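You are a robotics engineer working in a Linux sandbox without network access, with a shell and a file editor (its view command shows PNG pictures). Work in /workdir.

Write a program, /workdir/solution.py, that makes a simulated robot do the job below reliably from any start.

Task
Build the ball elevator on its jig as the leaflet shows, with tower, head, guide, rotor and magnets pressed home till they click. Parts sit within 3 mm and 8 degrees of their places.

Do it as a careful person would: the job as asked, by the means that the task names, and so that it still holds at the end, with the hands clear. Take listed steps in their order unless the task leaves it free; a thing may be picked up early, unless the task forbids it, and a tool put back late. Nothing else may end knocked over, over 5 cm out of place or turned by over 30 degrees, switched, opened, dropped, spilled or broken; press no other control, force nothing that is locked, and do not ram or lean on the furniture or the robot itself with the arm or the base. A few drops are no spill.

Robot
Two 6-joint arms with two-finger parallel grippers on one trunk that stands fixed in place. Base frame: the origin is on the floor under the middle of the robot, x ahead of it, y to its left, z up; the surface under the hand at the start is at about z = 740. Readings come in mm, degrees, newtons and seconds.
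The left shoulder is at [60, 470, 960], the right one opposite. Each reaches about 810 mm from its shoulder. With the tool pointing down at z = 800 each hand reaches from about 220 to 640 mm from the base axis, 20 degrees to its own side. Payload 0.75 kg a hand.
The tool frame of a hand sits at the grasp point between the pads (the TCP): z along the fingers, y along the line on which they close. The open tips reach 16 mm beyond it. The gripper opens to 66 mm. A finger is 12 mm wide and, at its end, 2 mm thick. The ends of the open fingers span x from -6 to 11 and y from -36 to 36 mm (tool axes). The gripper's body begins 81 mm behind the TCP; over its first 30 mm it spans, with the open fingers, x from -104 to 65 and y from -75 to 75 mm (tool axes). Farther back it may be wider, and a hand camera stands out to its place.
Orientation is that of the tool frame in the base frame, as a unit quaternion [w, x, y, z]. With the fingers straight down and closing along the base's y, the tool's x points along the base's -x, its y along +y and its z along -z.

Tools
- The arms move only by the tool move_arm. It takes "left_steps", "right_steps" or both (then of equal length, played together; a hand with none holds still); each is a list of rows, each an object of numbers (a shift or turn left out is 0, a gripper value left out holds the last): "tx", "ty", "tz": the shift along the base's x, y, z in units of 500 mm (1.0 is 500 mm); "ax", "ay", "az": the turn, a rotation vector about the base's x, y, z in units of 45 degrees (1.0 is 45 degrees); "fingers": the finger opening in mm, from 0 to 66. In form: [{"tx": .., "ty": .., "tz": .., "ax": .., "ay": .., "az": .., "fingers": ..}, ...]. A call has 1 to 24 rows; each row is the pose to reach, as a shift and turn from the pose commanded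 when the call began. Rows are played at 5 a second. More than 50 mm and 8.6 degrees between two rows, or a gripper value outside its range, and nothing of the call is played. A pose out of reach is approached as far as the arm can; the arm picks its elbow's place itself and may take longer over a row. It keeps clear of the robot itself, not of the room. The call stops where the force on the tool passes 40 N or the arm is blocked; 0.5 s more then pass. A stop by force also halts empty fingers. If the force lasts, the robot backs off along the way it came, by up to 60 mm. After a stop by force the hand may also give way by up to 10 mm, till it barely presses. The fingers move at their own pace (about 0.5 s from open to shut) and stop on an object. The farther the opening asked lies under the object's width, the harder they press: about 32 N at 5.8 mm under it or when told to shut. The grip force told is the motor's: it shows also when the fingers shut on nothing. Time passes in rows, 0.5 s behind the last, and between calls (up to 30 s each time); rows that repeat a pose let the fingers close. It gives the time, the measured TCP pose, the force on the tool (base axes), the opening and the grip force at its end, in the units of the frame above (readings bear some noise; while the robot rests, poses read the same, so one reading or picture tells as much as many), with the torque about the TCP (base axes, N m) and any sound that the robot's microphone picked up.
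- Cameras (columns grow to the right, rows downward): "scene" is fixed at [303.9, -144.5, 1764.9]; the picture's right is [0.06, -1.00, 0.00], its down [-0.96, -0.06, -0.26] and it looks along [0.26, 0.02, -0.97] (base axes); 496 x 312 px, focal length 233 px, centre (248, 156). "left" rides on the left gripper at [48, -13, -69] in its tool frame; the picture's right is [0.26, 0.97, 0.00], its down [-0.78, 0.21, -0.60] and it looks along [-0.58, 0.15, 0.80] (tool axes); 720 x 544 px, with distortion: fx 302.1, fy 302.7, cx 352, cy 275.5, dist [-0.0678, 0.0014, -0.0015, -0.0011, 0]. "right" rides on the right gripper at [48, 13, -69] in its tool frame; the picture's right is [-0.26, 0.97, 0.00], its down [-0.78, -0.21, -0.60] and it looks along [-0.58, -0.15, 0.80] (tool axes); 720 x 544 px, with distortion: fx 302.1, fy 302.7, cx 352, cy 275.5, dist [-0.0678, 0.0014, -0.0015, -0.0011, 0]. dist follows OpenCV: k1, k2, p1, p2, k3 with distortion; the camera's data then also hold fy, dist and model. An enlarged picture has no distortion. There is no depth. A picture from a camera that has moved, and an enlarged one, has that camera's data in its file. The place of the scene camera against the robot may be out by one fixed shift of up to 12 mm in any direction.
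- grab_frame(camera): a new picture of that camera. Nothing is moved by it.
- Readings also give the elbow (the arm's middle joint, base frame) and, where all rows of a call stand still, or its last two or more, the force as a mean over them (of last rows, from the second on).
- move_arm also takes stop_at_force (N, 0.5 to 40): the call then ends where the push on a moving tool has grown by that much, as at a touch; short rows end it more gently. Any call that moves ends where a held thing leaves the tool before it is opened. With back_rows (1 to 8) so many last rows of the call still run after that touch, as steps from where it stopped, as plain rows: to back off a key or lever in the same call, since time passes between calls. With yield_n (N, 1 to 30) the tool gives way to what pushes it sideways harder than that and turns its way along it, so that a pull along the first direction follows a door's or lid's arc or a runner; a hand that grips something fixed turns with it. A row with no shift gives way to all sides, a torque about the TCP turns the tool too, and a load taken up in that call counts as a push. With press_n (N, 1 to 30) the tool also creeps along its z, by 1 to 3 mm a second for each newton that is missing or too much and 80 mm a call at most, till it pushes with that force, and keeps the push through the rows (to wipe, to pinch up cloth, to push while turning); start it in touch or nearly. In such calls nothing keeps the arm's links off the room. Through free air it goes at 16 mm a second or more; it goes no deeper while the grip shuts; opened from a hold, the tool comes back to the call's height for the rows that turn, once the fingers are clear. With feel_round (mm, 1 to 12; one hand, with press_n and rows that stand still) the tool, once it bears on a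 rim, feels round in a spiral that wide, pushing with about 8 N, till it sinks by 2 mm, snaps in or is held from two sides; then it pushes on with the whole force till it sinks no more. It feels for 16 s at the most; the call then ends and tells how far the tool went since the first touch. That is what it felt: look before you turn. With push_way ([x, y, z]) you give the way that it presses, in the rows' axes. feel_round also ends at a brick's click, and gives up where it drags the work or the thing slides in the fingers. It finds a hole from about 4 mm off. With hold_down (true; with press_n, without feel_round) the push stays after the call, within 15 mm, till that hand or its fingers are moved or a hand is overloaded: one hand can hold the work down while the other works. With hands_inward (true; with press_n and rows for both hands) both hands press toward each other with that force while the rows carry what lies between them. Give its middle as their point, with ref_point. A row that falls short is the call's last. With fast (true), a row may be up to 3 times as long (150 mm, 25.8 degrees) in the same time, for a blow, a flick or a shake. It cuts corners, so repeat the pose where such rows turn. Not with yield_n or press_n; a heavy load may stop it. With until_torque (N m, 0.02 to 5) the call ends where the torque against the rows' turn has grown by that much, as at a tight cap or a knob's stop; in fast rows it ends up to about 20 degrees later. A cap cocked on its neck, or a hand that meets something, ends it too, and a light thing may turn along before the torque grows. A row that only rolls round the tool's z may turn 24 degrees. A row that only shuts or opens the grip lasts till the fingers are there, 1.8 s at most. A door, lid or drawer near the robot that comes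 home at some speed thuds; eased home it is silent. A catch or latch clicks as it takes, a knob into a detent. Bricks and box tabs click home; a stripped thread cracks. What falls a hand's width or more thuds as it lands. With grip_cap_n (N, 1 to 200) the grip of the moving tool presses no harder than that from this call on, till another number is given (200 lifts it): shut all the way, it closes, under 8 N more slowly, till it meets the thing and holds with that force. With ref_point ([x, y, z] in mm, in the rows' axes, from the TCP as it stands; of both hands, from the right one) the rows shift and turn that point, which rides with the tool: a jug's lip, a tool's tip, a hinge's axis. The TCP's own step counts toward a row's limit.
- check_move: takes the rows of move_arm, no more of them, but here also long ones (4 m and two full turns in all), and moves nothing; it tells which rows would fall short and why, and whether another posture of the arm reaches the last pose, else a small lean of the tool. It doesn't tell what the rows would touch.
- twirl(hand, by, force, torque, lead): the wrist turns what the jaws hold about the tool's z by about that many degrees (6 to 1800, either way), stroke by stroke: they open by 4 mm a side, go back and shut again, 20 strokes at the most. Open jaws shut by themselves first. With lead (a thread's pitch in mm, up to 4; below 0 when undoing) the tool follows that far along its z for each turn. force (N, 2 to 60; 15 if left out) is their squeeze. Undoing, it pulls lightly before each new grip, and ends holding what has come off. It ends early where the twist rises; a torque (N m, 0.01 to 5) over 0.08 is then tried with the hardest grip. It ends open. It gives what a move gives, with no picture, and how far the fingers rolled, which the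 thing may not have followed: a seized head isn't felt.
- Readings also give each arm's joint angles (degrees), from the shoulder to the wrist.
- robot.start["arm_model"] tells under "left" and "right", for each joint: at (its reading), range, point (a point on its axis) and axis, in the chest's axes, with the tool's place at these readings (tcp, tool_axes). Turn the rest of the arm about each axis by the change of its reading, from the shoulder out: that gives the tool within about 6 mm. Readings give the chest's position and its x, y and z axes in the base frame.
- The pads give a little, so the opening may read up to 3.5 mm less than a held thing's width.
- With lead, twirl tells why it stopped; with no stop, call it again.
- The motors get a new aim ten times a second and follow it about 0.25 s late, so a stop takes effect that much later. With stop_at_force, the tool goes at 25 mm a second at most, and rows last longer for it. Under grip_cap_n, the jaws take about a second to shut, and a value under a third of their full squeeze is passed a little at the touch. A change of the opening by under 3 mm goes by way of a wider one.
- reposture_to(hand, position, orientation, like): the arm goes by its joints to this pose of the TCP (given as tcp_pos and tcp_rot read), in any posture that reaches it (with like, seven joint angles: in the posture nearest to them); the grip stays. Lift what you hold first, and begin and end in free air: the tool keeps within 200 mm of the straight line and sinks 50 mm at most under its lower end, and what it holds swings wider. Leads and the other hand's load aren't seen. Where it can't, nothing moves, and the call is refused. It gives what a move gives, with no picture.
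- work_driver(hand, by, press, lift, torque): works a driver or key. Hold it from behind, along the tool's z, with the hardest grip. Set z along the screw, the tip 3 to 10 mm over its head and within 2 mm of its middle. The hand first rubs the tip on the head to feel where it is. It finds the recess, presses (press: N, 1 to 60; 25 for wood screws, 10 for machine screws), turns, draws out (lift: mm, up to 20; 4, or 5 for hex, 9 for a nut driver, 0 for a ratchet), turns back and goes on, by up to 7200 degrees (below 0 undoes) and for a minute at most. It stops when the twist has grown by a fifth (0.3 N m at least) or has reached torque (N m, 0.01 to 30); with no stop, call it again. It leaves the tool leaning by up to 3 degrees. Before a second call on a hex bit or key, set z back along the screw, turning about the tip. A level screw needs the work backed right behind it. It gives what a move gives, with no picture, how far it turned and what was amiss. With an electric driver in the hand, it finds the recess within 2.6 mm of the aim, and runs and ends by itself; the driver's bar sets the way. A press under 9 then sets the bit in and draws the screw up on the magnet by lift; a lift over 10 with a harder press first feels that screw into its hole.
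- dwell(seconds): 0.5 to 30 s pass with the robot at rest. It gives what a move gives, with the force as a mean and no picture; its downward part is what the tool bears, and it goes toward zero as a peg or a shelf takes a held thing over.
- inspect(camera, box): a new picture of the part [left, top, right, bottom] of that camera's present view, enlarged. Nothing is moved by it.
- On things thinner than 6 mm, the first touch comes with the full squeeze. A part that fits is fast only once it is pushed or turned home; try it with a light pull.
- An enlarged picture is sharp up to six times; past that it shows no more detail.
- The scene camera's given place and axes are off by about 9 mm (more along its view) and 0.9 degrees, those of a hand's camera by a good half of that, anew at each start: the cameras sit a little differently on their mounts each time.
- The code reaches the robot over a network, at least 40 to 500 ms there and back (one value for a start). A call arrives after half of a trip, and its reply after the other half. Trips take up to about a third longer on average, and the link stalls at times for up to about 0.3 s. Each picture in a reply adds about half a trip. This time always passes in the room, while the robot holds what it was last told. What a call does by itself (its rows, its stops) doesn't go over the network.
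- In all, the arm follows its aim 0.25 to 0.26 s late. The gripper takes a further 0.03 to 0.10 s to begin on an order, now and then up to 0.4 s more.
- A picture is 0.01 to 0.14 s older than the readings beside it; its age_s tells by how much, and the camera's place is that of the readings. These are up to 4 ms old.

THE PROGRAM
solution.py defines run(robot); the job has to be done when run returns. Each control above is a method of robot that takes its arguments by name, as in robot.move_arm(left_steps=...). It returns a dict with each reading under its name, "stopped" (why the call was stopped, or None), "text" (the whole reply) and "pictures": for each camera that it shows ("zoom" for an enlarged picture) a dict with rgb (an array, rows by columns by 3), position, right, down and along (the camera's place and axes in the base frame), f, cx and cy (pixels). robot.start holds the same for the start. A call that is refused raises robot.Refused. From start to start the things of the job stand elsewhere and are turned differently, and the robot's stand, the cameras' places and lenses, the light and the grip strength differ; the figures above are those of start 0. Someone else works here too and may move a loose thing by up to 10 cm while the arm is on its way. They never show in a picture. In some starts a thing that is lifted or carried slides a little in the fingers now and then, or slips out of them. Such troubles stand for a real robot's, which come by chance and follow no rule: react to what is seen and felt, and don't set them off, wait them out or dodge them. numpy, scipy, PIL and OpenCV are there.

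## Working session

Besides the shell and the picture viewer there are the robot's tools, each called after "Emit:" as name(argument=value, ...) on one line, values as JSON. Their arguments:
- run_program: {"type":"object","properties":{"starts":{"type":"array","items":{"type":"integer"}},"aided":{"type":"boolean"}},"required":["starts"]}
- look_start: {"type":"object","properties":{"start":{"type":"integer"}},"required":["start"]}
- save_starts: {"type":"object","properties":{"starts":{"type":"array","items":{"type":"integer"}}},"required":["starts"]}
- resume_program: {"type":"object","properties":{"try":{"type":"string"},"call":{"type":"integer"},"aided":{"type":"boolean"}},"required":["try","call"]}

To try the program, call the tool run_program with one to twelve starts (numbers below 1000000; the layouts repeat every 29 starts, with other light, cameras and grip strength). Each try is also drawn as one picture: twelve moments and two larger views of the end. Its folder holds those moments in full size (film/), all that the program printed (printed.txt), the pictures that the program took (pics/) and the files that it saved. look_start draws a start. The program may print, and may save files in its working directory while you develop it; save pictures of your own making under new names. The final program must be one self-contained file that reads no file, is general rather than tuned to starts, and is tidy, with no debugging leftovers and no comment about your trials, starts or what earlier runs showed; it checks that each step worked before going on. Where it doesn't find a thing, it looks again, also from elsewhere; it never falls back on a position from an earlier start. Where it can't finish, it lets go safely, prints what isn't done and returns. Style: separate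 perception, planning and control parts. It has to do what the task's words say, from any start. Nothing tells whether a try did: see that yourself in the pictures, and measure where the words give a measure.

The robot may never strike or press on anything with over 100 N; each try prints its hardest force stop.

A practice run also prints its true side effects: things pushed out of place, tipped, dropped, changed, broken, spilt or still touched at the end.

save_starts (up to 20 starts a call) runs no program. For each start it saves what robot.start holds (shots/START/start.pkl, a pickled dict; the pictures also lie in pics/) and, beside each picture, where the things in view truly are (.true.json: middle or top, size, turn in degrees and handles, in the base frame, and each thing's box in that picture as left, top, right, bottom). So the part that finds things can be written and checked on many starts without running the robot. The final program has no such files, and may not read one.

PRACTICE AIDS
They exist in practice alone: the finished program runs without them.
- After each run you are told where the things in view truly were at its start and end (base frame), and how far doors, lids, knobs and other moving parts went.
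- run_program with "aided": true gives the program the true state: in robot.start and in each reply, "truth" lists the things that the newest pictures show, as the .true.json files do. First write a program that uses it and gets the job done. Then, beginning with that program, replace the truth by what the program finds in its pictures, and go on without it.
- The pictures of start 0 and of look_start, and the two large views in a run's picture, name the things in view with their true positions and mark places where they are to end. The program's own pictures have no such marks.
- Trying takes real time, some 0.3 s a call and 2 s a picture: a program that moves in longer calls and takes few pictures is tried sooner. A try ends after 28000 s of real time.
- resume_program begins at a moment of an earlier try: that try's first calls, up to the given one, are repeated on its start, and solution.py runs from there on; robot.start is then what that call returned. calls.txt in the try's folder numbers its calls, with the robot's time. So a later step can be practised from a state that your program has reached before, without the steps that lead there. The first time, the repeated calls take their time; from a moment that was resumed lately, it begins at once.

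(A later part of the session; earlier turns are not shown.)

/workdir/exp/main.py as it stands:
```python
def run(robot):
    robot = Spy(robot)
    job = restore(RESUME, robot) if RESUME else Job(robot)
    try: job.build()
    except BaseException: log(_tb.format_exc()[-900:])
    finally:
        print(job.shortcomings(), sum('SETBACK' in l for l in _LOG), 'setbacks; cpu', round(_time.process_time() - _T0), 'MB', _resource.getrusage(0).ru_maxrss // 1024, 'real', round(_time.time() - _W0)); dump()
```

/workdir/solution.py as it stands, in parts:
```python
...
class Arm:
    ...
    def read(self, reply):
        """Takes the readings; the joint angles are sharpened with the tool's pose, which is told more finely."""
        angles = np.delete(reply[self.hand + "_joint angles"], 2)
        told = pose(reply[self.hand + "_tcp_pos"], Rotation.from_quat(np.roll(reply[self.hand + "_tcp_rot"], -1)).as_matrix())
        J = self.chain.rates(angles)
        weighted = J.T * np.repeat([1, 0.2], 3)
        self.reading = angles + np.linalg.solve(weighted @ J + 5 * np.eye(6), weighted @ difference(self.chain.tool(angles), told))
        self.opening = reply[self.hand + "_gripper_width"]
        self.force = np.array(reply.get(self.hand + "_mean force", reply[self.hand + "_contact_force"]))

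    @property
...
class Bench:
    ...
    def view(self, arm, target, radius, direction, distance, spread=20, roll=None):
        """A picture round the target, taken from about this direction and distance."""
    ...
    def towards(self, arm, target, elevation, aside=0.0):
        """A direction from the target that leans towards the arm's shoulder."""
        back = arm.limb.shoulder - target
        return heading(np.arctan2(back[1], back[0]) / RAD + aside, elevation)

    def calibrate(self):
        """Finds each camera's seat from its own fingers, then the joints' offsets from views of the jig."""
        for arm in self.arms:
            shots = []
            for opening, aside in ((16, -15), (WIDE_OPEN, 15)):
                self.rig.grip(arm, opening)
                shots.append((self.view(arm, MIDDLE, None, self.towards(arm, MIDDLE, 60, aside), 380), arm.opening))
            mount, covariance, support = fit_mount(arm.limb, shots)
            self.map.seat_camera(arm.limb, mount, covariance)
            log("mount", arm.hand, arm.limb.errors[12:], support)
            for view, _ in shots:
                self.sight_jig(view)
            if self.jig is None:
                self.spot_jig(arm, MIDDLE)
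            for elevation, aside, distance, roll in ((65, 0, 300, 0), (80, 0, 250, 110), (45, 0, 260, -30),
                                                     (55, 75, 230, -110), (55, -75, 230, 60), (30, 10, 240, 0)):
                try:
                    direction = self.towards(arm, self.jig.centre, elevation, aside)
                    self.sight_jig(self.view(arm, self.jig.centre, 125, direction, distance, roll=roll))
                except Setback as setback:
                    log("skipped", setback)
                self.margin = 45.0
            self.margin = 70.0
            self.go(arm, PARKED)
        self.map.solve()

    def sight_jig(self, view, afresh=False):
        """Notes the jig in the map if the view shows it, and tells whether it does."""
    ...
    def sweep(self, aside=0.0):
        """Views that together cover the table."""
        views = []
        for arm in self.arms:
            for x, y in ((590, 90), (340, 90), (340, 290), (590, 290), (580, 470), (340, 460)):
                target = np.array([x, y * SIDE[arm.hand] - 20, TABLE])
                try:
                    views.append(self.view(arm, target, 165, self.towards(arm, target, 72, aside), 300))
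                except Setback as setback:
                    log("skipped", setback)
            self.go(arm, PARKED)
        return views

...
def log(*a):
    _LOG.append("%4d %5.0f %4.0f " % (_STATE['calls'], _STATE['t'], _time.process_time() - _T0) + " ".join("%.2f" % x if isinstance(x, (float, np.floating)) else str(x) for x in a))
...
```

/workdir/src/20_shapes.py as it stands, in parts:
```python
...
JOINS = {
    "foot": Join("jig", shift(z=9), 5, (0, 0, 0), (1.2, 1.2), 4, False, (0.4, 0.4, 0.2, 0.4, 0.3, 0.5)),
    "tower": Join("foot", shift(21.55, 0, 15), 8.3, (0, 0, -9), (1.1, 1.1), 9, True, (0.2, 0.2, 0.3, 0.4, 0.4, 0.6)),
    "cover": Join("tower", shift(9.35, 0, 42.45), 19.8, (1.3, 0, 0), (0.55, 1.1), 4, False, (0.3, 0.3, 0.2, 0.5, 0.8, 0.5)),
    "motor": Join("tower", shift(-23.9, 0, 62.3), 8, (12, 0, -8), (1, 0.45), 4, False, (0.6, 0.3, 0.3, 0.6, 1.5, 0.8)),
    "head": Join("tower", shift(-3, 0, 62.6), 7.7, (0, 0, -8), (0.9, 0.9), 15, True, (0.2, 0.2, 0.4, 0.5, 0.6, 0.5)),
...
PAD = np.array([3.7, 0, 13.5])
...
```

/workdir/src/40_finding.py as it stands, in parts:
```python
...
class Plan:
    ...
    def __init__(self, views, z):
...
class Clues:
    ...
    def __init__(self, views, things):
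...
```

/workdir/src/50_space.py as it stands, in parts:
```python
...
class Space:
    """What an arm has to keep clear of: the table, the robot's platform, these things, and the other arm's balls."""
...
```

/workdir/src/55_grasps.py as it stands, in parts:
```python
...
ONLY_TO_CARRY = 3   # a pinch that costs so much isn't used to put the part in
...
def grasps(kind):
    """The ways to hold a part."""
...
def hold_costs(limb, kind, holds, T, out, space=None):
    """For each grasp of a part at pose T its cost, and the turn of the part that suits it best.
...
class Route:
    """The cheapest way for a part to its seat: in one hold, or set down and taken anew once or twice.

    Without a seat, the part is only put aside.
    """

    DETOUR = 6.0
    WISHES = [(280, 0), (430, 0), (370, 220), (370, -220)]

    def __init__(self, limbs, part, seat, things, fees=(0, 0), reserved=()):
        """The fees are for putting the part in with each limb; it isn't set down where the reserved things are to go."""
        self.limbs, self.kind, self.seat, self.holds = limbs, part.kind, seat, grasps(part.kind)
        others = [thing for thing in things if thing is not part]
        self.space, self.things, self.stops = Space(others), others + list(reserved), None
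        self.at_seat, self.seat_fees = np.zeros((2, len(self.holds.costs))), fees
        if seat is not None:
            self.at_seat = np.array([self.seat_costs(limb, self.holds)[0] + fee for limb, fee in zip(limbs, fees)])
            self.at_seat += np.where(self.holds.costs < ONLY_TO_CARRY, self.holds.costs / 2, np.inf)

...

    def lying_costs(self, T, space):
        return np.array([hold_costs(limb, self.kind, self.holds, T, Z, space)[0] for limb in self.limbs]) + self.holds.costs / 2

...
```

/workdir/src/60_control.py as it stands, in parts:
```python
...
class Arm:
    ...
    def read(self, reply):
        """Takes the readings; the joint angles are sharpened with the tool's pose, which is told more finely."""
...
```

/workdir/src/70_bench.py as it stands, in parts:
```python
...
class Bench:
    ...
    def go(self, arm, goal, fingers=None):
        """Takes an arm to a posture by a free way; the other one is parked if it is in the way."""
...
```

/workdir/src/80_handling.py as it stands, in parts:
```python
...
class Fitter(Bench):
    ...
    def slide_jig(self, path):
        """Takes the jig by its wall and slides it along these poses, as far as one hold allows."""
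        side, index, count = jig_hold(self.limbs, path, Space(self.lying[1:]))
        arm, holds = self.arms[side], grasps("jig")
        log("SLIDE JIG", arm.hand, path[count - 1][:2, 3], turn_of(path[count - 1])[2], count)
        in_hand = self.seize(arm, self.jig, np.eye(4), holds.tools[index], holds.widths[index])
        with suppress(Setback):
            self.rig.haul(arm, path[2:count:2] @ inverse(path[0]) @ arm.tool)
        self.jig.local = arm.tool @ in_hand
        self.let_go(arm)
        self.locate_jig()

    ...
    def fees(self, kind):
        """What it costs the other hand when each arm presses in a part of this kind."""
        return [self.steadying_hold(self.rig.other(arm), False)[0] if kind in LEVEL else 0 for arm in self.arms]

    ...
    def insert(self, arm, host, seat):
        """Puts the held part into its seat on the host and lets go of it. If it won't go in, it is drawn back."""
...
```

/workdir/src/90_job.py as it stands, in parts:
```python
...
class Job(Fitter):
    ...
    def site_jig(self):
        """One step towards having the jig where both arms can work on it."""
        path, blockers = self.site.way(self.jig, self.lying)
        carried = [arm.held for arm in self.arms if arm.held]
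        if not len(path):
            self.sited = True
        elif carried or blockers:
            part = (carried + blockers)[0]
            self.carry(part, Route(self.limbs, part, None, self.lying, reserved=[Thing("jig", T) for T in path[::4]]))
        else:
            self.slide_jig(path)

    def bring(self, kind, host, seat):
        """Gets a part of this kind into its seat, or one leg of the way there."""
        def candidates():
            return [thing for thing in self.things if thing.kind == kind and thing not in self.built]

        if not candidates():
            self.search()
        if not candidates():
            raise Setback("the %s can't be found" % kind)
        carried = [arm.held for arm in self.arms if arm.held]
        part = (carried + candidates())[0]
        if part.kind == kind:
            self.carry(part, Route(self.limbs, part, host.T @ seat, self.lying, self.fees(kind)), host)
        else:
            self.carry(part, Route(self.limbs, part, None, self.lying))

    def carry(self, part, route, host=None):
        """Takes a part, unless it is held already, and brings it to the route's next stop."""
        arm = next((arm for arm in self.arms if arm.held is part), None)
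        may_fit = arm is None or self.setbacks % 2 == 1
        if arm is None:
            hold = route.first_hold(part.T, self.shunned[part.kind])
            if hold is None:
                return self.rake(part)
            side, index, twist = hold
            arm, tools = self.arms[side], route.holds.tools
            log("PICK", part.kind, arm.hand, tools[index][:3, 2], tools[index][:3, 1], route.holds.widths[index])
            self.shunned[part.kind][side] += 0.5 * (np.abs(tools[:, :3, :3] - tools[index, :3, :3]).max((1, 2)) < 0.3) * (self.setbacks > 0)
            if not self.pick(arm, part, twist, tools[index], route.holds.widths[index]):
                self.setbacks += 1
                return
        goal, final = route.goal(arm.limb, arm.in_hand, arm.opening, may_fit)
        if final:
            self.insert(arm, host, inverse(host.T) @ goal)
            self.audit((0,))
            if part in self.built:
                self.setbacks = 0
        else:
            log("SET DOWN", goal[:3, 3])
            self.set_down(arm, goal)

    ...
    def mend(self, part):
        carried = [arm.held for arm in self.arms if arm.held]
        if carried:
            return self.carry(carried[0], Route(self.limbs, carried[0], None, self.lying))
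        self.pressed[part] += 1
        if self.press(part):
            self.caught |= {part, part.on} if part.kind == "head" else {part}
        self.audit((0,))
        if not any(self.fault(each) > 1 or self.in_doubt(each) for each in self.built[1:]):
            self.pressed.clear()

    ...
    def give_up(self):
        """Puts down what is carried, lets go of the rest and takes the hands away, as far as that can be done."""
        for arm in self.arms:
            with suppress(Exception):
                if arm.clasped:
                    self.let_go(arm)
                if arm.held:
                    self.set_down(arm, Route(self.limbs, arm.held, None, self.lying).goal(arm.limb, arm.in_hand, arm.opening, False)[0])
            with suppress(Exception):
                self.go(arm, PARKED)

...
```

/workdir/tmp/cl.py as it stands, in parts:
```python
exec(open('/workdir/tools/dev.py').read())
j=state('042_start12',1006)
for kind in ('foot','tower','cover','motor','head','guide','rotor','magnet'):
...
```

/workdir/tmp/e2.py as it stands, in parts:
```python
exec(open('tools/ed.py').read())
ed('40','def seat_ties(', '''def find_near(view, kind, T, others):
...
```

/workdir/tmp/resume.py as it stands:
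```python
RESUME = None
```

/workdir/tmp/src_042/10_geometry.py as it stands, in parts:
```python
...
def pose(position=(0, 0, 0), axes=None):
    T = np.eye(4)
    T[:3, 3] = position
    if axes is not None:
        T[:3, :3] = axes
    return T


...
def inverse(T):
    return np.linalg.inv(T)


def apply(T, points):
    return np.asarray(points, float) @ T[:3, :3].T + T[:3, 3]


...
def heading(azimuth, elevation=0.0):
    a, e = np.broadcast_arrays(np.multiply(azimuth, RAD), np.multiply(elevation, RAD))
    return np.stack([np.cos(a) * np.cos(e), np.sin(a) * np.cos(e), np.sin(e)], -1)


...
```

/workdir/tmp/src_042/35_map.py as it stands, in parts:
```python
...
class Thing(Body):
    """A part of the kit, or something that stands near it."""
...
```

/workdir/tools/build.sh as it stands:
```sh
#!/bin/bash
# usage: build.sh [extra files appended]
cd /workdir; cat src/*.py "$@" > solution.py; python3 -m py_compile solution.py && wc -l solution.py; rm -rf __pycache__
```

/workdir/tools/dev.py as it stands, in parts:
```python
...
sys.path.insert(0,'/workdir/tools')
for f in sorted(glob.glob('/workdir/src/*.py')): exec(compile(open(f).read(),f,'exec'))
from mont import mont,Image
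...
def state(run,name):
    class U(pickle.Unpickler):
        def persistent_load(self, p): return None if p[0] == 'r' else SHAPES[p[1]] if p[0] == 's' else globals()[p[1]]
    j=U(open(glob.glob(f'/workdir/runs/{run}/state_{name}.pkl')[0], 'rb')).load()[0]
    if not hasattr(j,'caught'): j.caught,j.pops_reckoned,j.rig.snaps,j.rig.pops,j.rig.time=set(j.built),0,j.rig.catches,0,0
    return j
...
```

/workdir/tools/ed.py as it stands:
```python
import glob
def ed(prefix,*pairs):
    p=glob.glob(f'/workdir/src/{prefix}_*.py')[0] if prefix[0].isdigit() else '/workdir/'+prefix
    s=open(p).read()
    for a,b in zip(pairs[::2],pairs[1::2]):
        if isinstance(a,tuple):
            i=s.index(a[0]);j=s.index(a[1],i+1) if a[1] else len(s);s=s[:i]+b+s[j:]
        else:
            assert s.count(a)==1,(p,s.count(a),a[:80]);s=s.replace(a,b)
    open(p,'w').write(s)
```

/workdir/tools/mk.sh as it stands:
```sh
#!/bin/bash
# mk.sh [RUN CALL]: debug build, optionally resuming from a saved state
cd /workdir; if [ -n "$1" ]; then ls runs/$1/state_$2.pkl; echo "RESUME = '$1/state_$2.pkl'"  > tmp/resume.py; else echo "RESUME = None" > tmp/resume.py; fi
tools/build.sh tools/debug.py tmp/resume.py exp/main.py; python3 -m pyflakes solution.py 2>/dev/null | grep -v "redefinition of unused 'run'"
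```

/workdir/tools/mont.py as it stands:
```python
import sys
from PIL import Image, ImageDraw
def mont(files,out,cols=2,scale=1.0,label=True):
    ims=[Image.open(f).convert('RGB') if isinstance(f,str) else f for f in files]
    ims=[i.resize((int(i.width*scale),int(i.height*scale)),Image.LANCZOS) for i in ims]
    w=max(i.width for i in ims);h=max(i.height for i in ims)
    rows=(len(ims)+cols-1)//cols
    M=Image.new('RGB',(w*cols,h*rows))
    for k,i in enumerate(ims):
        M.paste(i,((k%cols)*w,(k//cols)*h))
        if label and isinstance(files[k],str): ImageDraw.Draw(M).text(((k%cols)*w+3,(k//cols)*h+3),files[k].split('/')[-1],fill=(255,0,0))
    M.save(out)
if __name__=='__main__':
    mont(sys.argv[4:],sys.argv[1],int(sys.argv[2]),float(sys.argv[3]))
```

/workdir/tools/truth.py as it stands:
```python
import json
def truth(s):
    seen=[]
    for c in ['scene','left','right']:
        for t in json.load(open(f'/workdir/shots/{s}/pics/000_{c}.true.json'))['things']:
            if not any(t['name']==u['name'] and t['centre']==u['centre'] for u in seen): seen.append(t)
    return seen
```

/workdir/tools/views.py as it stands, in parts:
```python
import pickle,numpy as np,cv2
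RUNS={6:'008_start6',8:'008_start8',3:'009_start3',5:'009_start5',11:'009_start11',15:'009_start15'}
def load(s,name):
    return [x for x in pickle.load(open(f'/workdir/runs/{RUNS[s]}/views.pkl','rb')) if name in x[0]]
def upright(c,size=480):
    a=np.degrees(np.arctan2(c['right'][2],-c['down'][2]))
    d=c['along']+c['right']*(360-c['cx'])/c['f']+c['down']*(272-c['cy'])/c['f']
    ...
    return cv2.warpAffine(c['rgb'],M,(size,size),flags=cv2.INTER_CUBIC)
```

```bash
cd /workdir && export OMP_NUM_THREADS=1 && cat > tmp/e3.py <<'EOF'
exec(open('tools/ed.py').read())
ed('55', ('    def __init__(self, limbs, part, seat', '    def lying_costs'), '''    def __init__(self, limbs, part, things, host=None, seat=None, fees=(0, 0), reserved=()):
        """The fees are for putting the part in with each limb; it isn't set down where the reserved things are to go."""
        self.limbs, self.part, self.kind, self.holds = limbs, part, part.kind, grasps(part.kind)
        others = [thing for thing in things if thing is not part]
        self.space, self.things, self.stops = Space(others), others + list(reserved), None
        self.host, self.seat, self.at_seat, self.seat_fees = host, None, np.zeros((2, len(self.holds.costs))), fees
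        if host is not None:
            self.seat = host.T @ seat
            swayed = [Thing(host.kind, pose(self.seat[:3, :3] @ sway) @ host.T) for sway in self.SWAY * heading(range(0, 360, 90))]
            self.seat_space = Space(others + swayed)
            self.at_seat = np.array([self.seat_costs(limb, self.holds)[0] + fee for limb, fee in zip(limbs, fees)])
            self.at_seat += np.where(self.holds.costs < ONLY_TO_CARRY, self.holds.costs / 2, np.inf)

    def seat_costs(self, limb, holds):
        return hold_costs(limb, self.kind, holds, self.seat, self.seat[:3, 2], self.seat_space)

''', '''    DETOUR = 6.0
''', '''    DETOUR = 6.0
    SWAY = 2.5   # how far aside a hand may stray at the seat
''')
ed('90', 'self.carry(part, Route(self.limbs, part, None, self.lying, reserved=', 'self.carry(Route(self.limbs, part, self.lying, reserved=',
 'self.carry(part, Route(self.limbs, part, host.T @ seat, self.lying, self.fees(kind)), host)', 'self.carry(Route(self.limbs, part, self.lying, host, seat, self.fees(kind)))',
 'self.carry(part, Route(self.limbs, part, None, self.lying))', 'self.carry(Route(self.limbs, part, self.lying))',
 'def carry(self, part, route, host=None):', 'def carry(self, route):',
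 '''        arm = next((arm for arm in self.arms if arm.held is part), None)
''', '''        part = route.part
        arm = next((arm for arm in self.arms if arm.held is part), None)
''', 'self.insert(arm, host, inverse(host.T) @ goal)', 'self.insert(arm, route.host, inverse(route.host.T) @ goal)',
 'self.carry(carried[0], Route(self.limbs, carried[0], None, self.lying))', 'self.carry(Route(self.limbs, carried[0], self.lying))',
 'Route(self.limbs, arm.held, None, self.lying)', 'Route(self.limbs, arm.held, self.lying)')
EOF
python3 tmp/e3.py; grep -n "Route(" src/*.py | cut -c1-120; cat > tmp/cl2.py <<'EOF'
exec(open('/workdir/tools/dev.py').read())
j=state('042_start12',1006)
for kind in ('foot','tower','cover','motor','head','guide','rotor','magnet'):
    part=[p for p in j.built if p.kind==kind][0];order=list(JOINS)
    th=[t for t in j.lying if t not in j.built or t.kind=='jig' or order.index(t.kind)<order.index(kind)]
    t=time.time();R=Route(j.limbs,part,th,part.on,part.seat);H=R.holds
    print(kind,np.isfinite(R.at_seat).sum(1),R.at_seat.min(1),round(time.time()-t,1))
    if kind=='guide':
        for i in np.argsort(R.at_seat[0])[:36:2]: print('   %.1f'%R.at_seat[0,i],apply(H.tools[i],PAD),H.tools[i][:3,2])
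EOF
timeout 300 python3 tmp/cl2.py
```

```text
src/90_job.py:76:            self.carry(Route(self.limbs, part, self.lying, reserved=[Thing("jig", T) for T in path[::4]
src/90_job.py:92:            self.carry(Route(self.limbs, part, self.lying, host, seat, self.fees(kind)))
src/90_job.py:94:            self.carry(Route(self.limbs, part, self.lying))
src/90_job.py:176:            return self.carry(Route(self.limbs, carried[0], self.lying))
src/90_job.py:215:                    self.set_down(arm, Route(self.limbs, arm.held, self.lying).goal(arm.limb, arm.in_h
foot [ 3 21] [2.49 1.03] 0.1
tower [14 38] [0.97 0.76] 0.2
cover [ 9 38] [1.33 0.57] 0.1
motor [23  7] [1.42 1.27] 0.2
head [13 34] [0.94 0.54] 0.1
guide [30 16] [1.47 0.95] 0.2
   1.5 [-1.  -0.8  7. ] [ 0.64  0.   -0.77]
   1.7 [-1.  -0.8  7. ] [ 0.5   0.   -0.87]
   3.0 [-24.2 -13.3   6.6] [0.98 0.17 0.  ]
   3.0 [-24.2 -13.3   6.6] [1. 0. 0.]
   3.1 [-24.2 -13.3   6.6] [ 0.98 -0.17  0.  ]
   3.2 [-24.2 -13.3   6.6] [0.64 0.77 0.  ]
   3.2 [-20.   -5.5   6.6] [1. 0. 0.]
   3.4 [-20.   -5.5   6.6] [0.98 0.17 0.  ]
   3.4 [-24.2 -13.3   6.6] [ 0.94 -0.34  0.  ]
   3.5 [-24.2 -13.3   6.6] [ 0.94 -0.34  0.  ]
   3.5 [-24.2 -13.3   6.6] [0.77 0.64 0.  ]
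   3.6 [-24.2 -13.3   6.6] [0.77 0.64 0.  ]
   4.1 [-20.   -5.5   6.6] [0.94 0.34 0.  ]
   4.4 [-20.   -5.5   6.6] [ 0.94 -0.34  0.  ]
   5.8 [-20.   -5.5   6.6] [0.77 0.64 0.  ]
   inf [-10.6 -10.5   6.6] [ 0.53 -0.68  0.5 ]
   inf [-10.6 -10.5   6.6] [ 0.58 -0.74  0.34]
   inf [-10.6 -10.5   6.6] [ 0.61 -0.78  0.17]
rotor [20  1] [0.94 1.59] 0.5
magnet [8 0] [2.02  inf] 4.9
```

```bash
cd /workdir && cat > tools/final.py <<'EOF'
"""Builds the tidy solution.py: src without the debug calls."""
import ast,glob,re,builtins,symtable,sys
src=''.join(open(f).read() for f in sorted(glob.glob('/workdir/src/*.py')))
def dbg(n):
    if isinstance(n,ast.Expr): return dbg(n.value)
    if isinstance(n,ast.Tuple): return bool(n.elts) and all(map(dbg,n.elts))
    if isinstance(n,ast.Call): return isinstance(n.func,ast.Name) and n.func.id in('log','keep','save')
    if isinstance(n,(ast.For,ast.If)): return all(map(dbg,n.body)) and not n.orelse
    return False
drop=set()
for n in ast.walk(ast.parse(src)):
    if isinstance(n,ast.stmt) and dbg(n): drop|=set(range(n.lineno,n.end_lineno+1))
out='\n'.join(l for i,l in enumerate(src.split('\n'),1) if i not in drop and not l.endswith('# debug'))
out=re.sub(r'\n+(# =+\n# .*\n# =+\n)',r'\n\n\n\1',out);out=re.sub(r'\n{4,}','\n\n\n',out).rstrip()+'\n'
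tree=ast.parse(out);top=symtable.symtable(out,'s','exec');known={s.get_name() for s in top.get_symbols() if s.is_assigned() or s.is_imported()}|set(dir(builtins))
def walk(t):
    for s in t.get_symbols():
        if s.is_global() and s.is_referenced() and s.get_name() not in known: print('UNDEFINED',s.get_name(),'in',t.get_name())
    for c in t.get_children(): walk(c)
walk(top)
for f in ast.walk(tree):
    if isinstance(f,ast.FunctionDef):
        ld={n.id for n in ast.walk(f) if isinstance(n,ast.Name) and isinstance(n.ctx,ast.Load)}
        un=({n.id for n in ast.walk(f) if isinstance(n,ast.Name)}|{a.arg for a in f.args.args})-ld-{'_','self'}
        if un: print('unused local',f.name,un)
names=[n.name for n in ast.walk(tree) if isinstance(n,(ast.FunctionDef,ast.ClassDef))]+list(known-set(dir(builtins)))
print('unused:',{n for n in names if len(re.findall(r'\b%s\b'%n,out))<2 and not n.startswith('__')},
      {n.attr for n in ast.walk(tree) if isinstance(n,ast.Attribute)}-{n.attr for n in ast.walk(tree) if isinstance(n,ast.Attribute) and isinstance(n.ctx,ast.Load)})
print(out.count('\n'),'lines; longest',max(map(len,out.split('\n'))))
open(sys.argv[1] if len(sys.argv)>1 else '/workdir/solution.py','w').write(out)
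EOF
cat > tmp/e4.py <<'EOF'
exec(open('tools/ed.py').read())
ed('70','''                try:
                    direction = self.towards(arm, self.jig.centre, elevation, aside)
                    self.sight_jig(self.view(arm, self.jig.centre, 125, direction, distance, roll=roll))
                except Setback as setback:
                    log("skipped", setback)
''','''                with suppress(Setback):
                    direction = self.towards(arm, self.jig.centre, elevation, aside)
                    self.sight_jig(self.view(arm, self.jig.centre, 125, direction, distance, roll=roll))
''','''                try:
                    views.append(self.view(arm, target, 165, self.towards(arm, target, 72, aside), 300))
                except Setback as setback:
                    log("skipped", setback)
''','''                with suppress(Setback):
                    views.append(self.view(arm, target, 165, self.towards(arm, target, 72, aside), 300))
''')
ed('60','''reply[self.hand + "_contact_force"]))
''','''reply[self.hand + "_contact_force"]))  # debug
''')
EOF
python3 tmp/e4.py; python3 tools/final.py tmp/final.py; sed -n '/def pick/,/def check_hold/p;/def insert/,$p' src/80_handling.py
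```

```text
unused local calibrate {'support'}
unused: {'run'} set()
3039 lines; longest 143
    def pick(self, arm, part, twist, grasp, width):
        """Takes a loose part and lifts it, and tells whether it did. A part that has been moved is found anew instead."""
        try:
            in_hand = self.seize(arm, part, twist, grasp, width)
        except Missed:
            log("MISSED", part.kind)
            self.find_again(part)
            return False
        self.map.drop(part)
        x, _, z, _, angle, _ = difference(pose(PAD), in_hand @ grasp @ pose(PAD))
        arm.held, arm.clasped = part, None
        arm.in_hand = shift(x, 0, z) @ turn_about(PAD, Y * angle) @ inverse(grasp)
        self.rig.slide(arm, shift(z=35) @ arm.tool, 40)
        self.check_hold(arm)
        return True

    def check_hold(self, arm):
    def insert(self, arm, host, seat):
        """Puts the held part into its seat on the host and lets go of it. If it won't go in, it is drawn back."""
        rig, part, join = self.rig, arm.held, JOINS[arm.held.kind]
        hole, force, inside, catches = Hole(join), join.force, join.depth - 1.3, rig.snaps - rig.pops

        def tool_at(height):
            return inverse(arm.bias) @ host.T @ seat @ approach(part.kind, height) @ inverse(arm.in_hand)

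        def height():
            return apply(inverse(host.T @ seat) @ arm.bias @ arm.tool @ arm.in_hand, join.nose)[2] - join.nose[2]

        def measure(observed):
            self.check_hold(arm)
            self.line_up(arm, apply(arm.tool @ arm.in_hand, join.nose), 0.6 * part.shape.radius + 16, observed)

        arm.bias = np.eye(4)
        self.go(arm, arm.limb.posture(tool_at(35)))
        try:
            measure(False)
            rig.slide(arm, tool_at(join.depth + 8))
            observed = self.post_observer(arm, apply(host.T @ seat @ shift(z=join.depth + 4), join.nose))
            measure(observed)
            if part.kind in LEVEL:
                self.steady(rig.other(arm))
                measure(observed := False)
            for _ in range(6):
                snaps, pops = rig.snaps, rig.pops
                if height() > inside:
                    way = unit((tool_at(join.depth) - tool_at(join.depth + 2))[:3, 3])
                    self.enter(arm, tool_at(join.depth), arm.in_hand @ pose(join.nose), way, hole)
                    if part.kind in LEVEL:
                        measure(observed)
                if height() < inside and rig.sounds == snaps + pops:
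                    self.feed(arm, tool_at(0), -(tool_at(0) @ arm.in_hand)[:3, 2], apply(arm.in_hand, join.nose), force)
                    measure(observed)
                log("FED", part.kind, difference(host.T @ seat @ pose(join.nose), arm.bias @ arm.tool @ arm.in_hand @ pose(join.nose)).round(1), rig.snaps, rig.pops)
                if height() < 4 and rig.snaps - rig.pops > catches:
                    return
                if height() < 1.5 and (rig.snaps > snaps or not join.clicks or force > 1.5 * join.force):
                    return
                if rig.pops > pops and part.kind in LEVEL:
                    raise Setback("a catch has let go")
                if height() < inside and force < 1.5 * join.force:
                    force *= 1.3
                else:
                    rig.slide(arm, tool_at(join.depth + 5), free=False)
                    measure(observed)
                    force = join.force
            raise Setback("the %s didn't go in" % part.kind)
        finally:
            if height() < min(4, join.depth - 2) and gap(arm.tool @ arm.in_hand, tool_at(0) @ arm.in_hand)[0] < 6:
                part.local, part.seat, part.on = inverse(host.T) @ arm.bias @ arm.tool @ arm.in_hand, seat, host
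                rig.relax(arm)
                self.let_go(arm)
            else:
                for out in (join.depth + 2, 35):
                    if height() < out:
                        rig.slide(arm, pose((tool_at(out) - tool_at(height()))[:3, 3]) @ arm.tool, free=False)
            if rig.other(arm).clasped:
                self.let_go(rig.other(arm))

    def press(self, part):
        """Takes hold of a part of the elevator, and presses it home once more; tells whether it could be reached.

        The foot, which only lies in its pocket, is lifted and set in anew.
        """
        join = JOINS[part.kind]
        handle = next((thing for thing in self.built if part.kind == "foot" and thing.on is part), part)
        holds = [self.best_hold(arm, handle, False) for arm in self.arms]
        costs = np.add([hold[0] for hold in holds], self.fees(part.kind))
        arm = self.arms[costs.argmin()]
        log("PRESS", part.kind, costs)
        if np.isinf(costs.min()):
            return False
        if part.kind in LEVEL:
            self.steady(self.rig.other(arm))
        self.seize(arm, handle, *holds[costs.argmin()][1:])
        in_hand = inverse(arm.bias @ arm.tool) @ part.T
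        goal = inverse(arm.bias) @ part.on.T @ part.seat @ inverse(in_hand)
        way, to_go = -(goal @ in_hand)[:3, 2], apply(goal, PAD) - apply(arm.tool, PAD)
        if part.kind == "foot":
            for tool in (shift(z=7) @ arm.tool, shift(z=12) @ goal):
                self.rig.slide(arm, tool, 25, free=False)
            self.enter(arm, shift(z=join.depth) @ goal, in_hand, way, Hole(join))
        elif norm(np.cross(way, to_go)) > 1.5:
            self.rig.slide(arm, pose(-way * max(0, to_go @ way)) @ goal, 15, free=False)
        self.feed(arm, goal, way, PAD, 1.3 * join.force)
        part.local = inverse(part.on.T) @ arm.bias @ arm.tool @ in_hand
        for each in (arm, self.rig.other(arm)):
            if each.clasped:
                self.let_go(each)
        return True
```

```bash
cd /workdir && tools/mk.sh
df -h /workdir | tail -1; free -m
```

```text
3134 solution.py
/dev/vda        252G  5.9G   76G   8% /
               total        used        free      shared  buff/cache   available
Mem:            3984         370        3620          13         233        3613
Swap:              0           0           0
```

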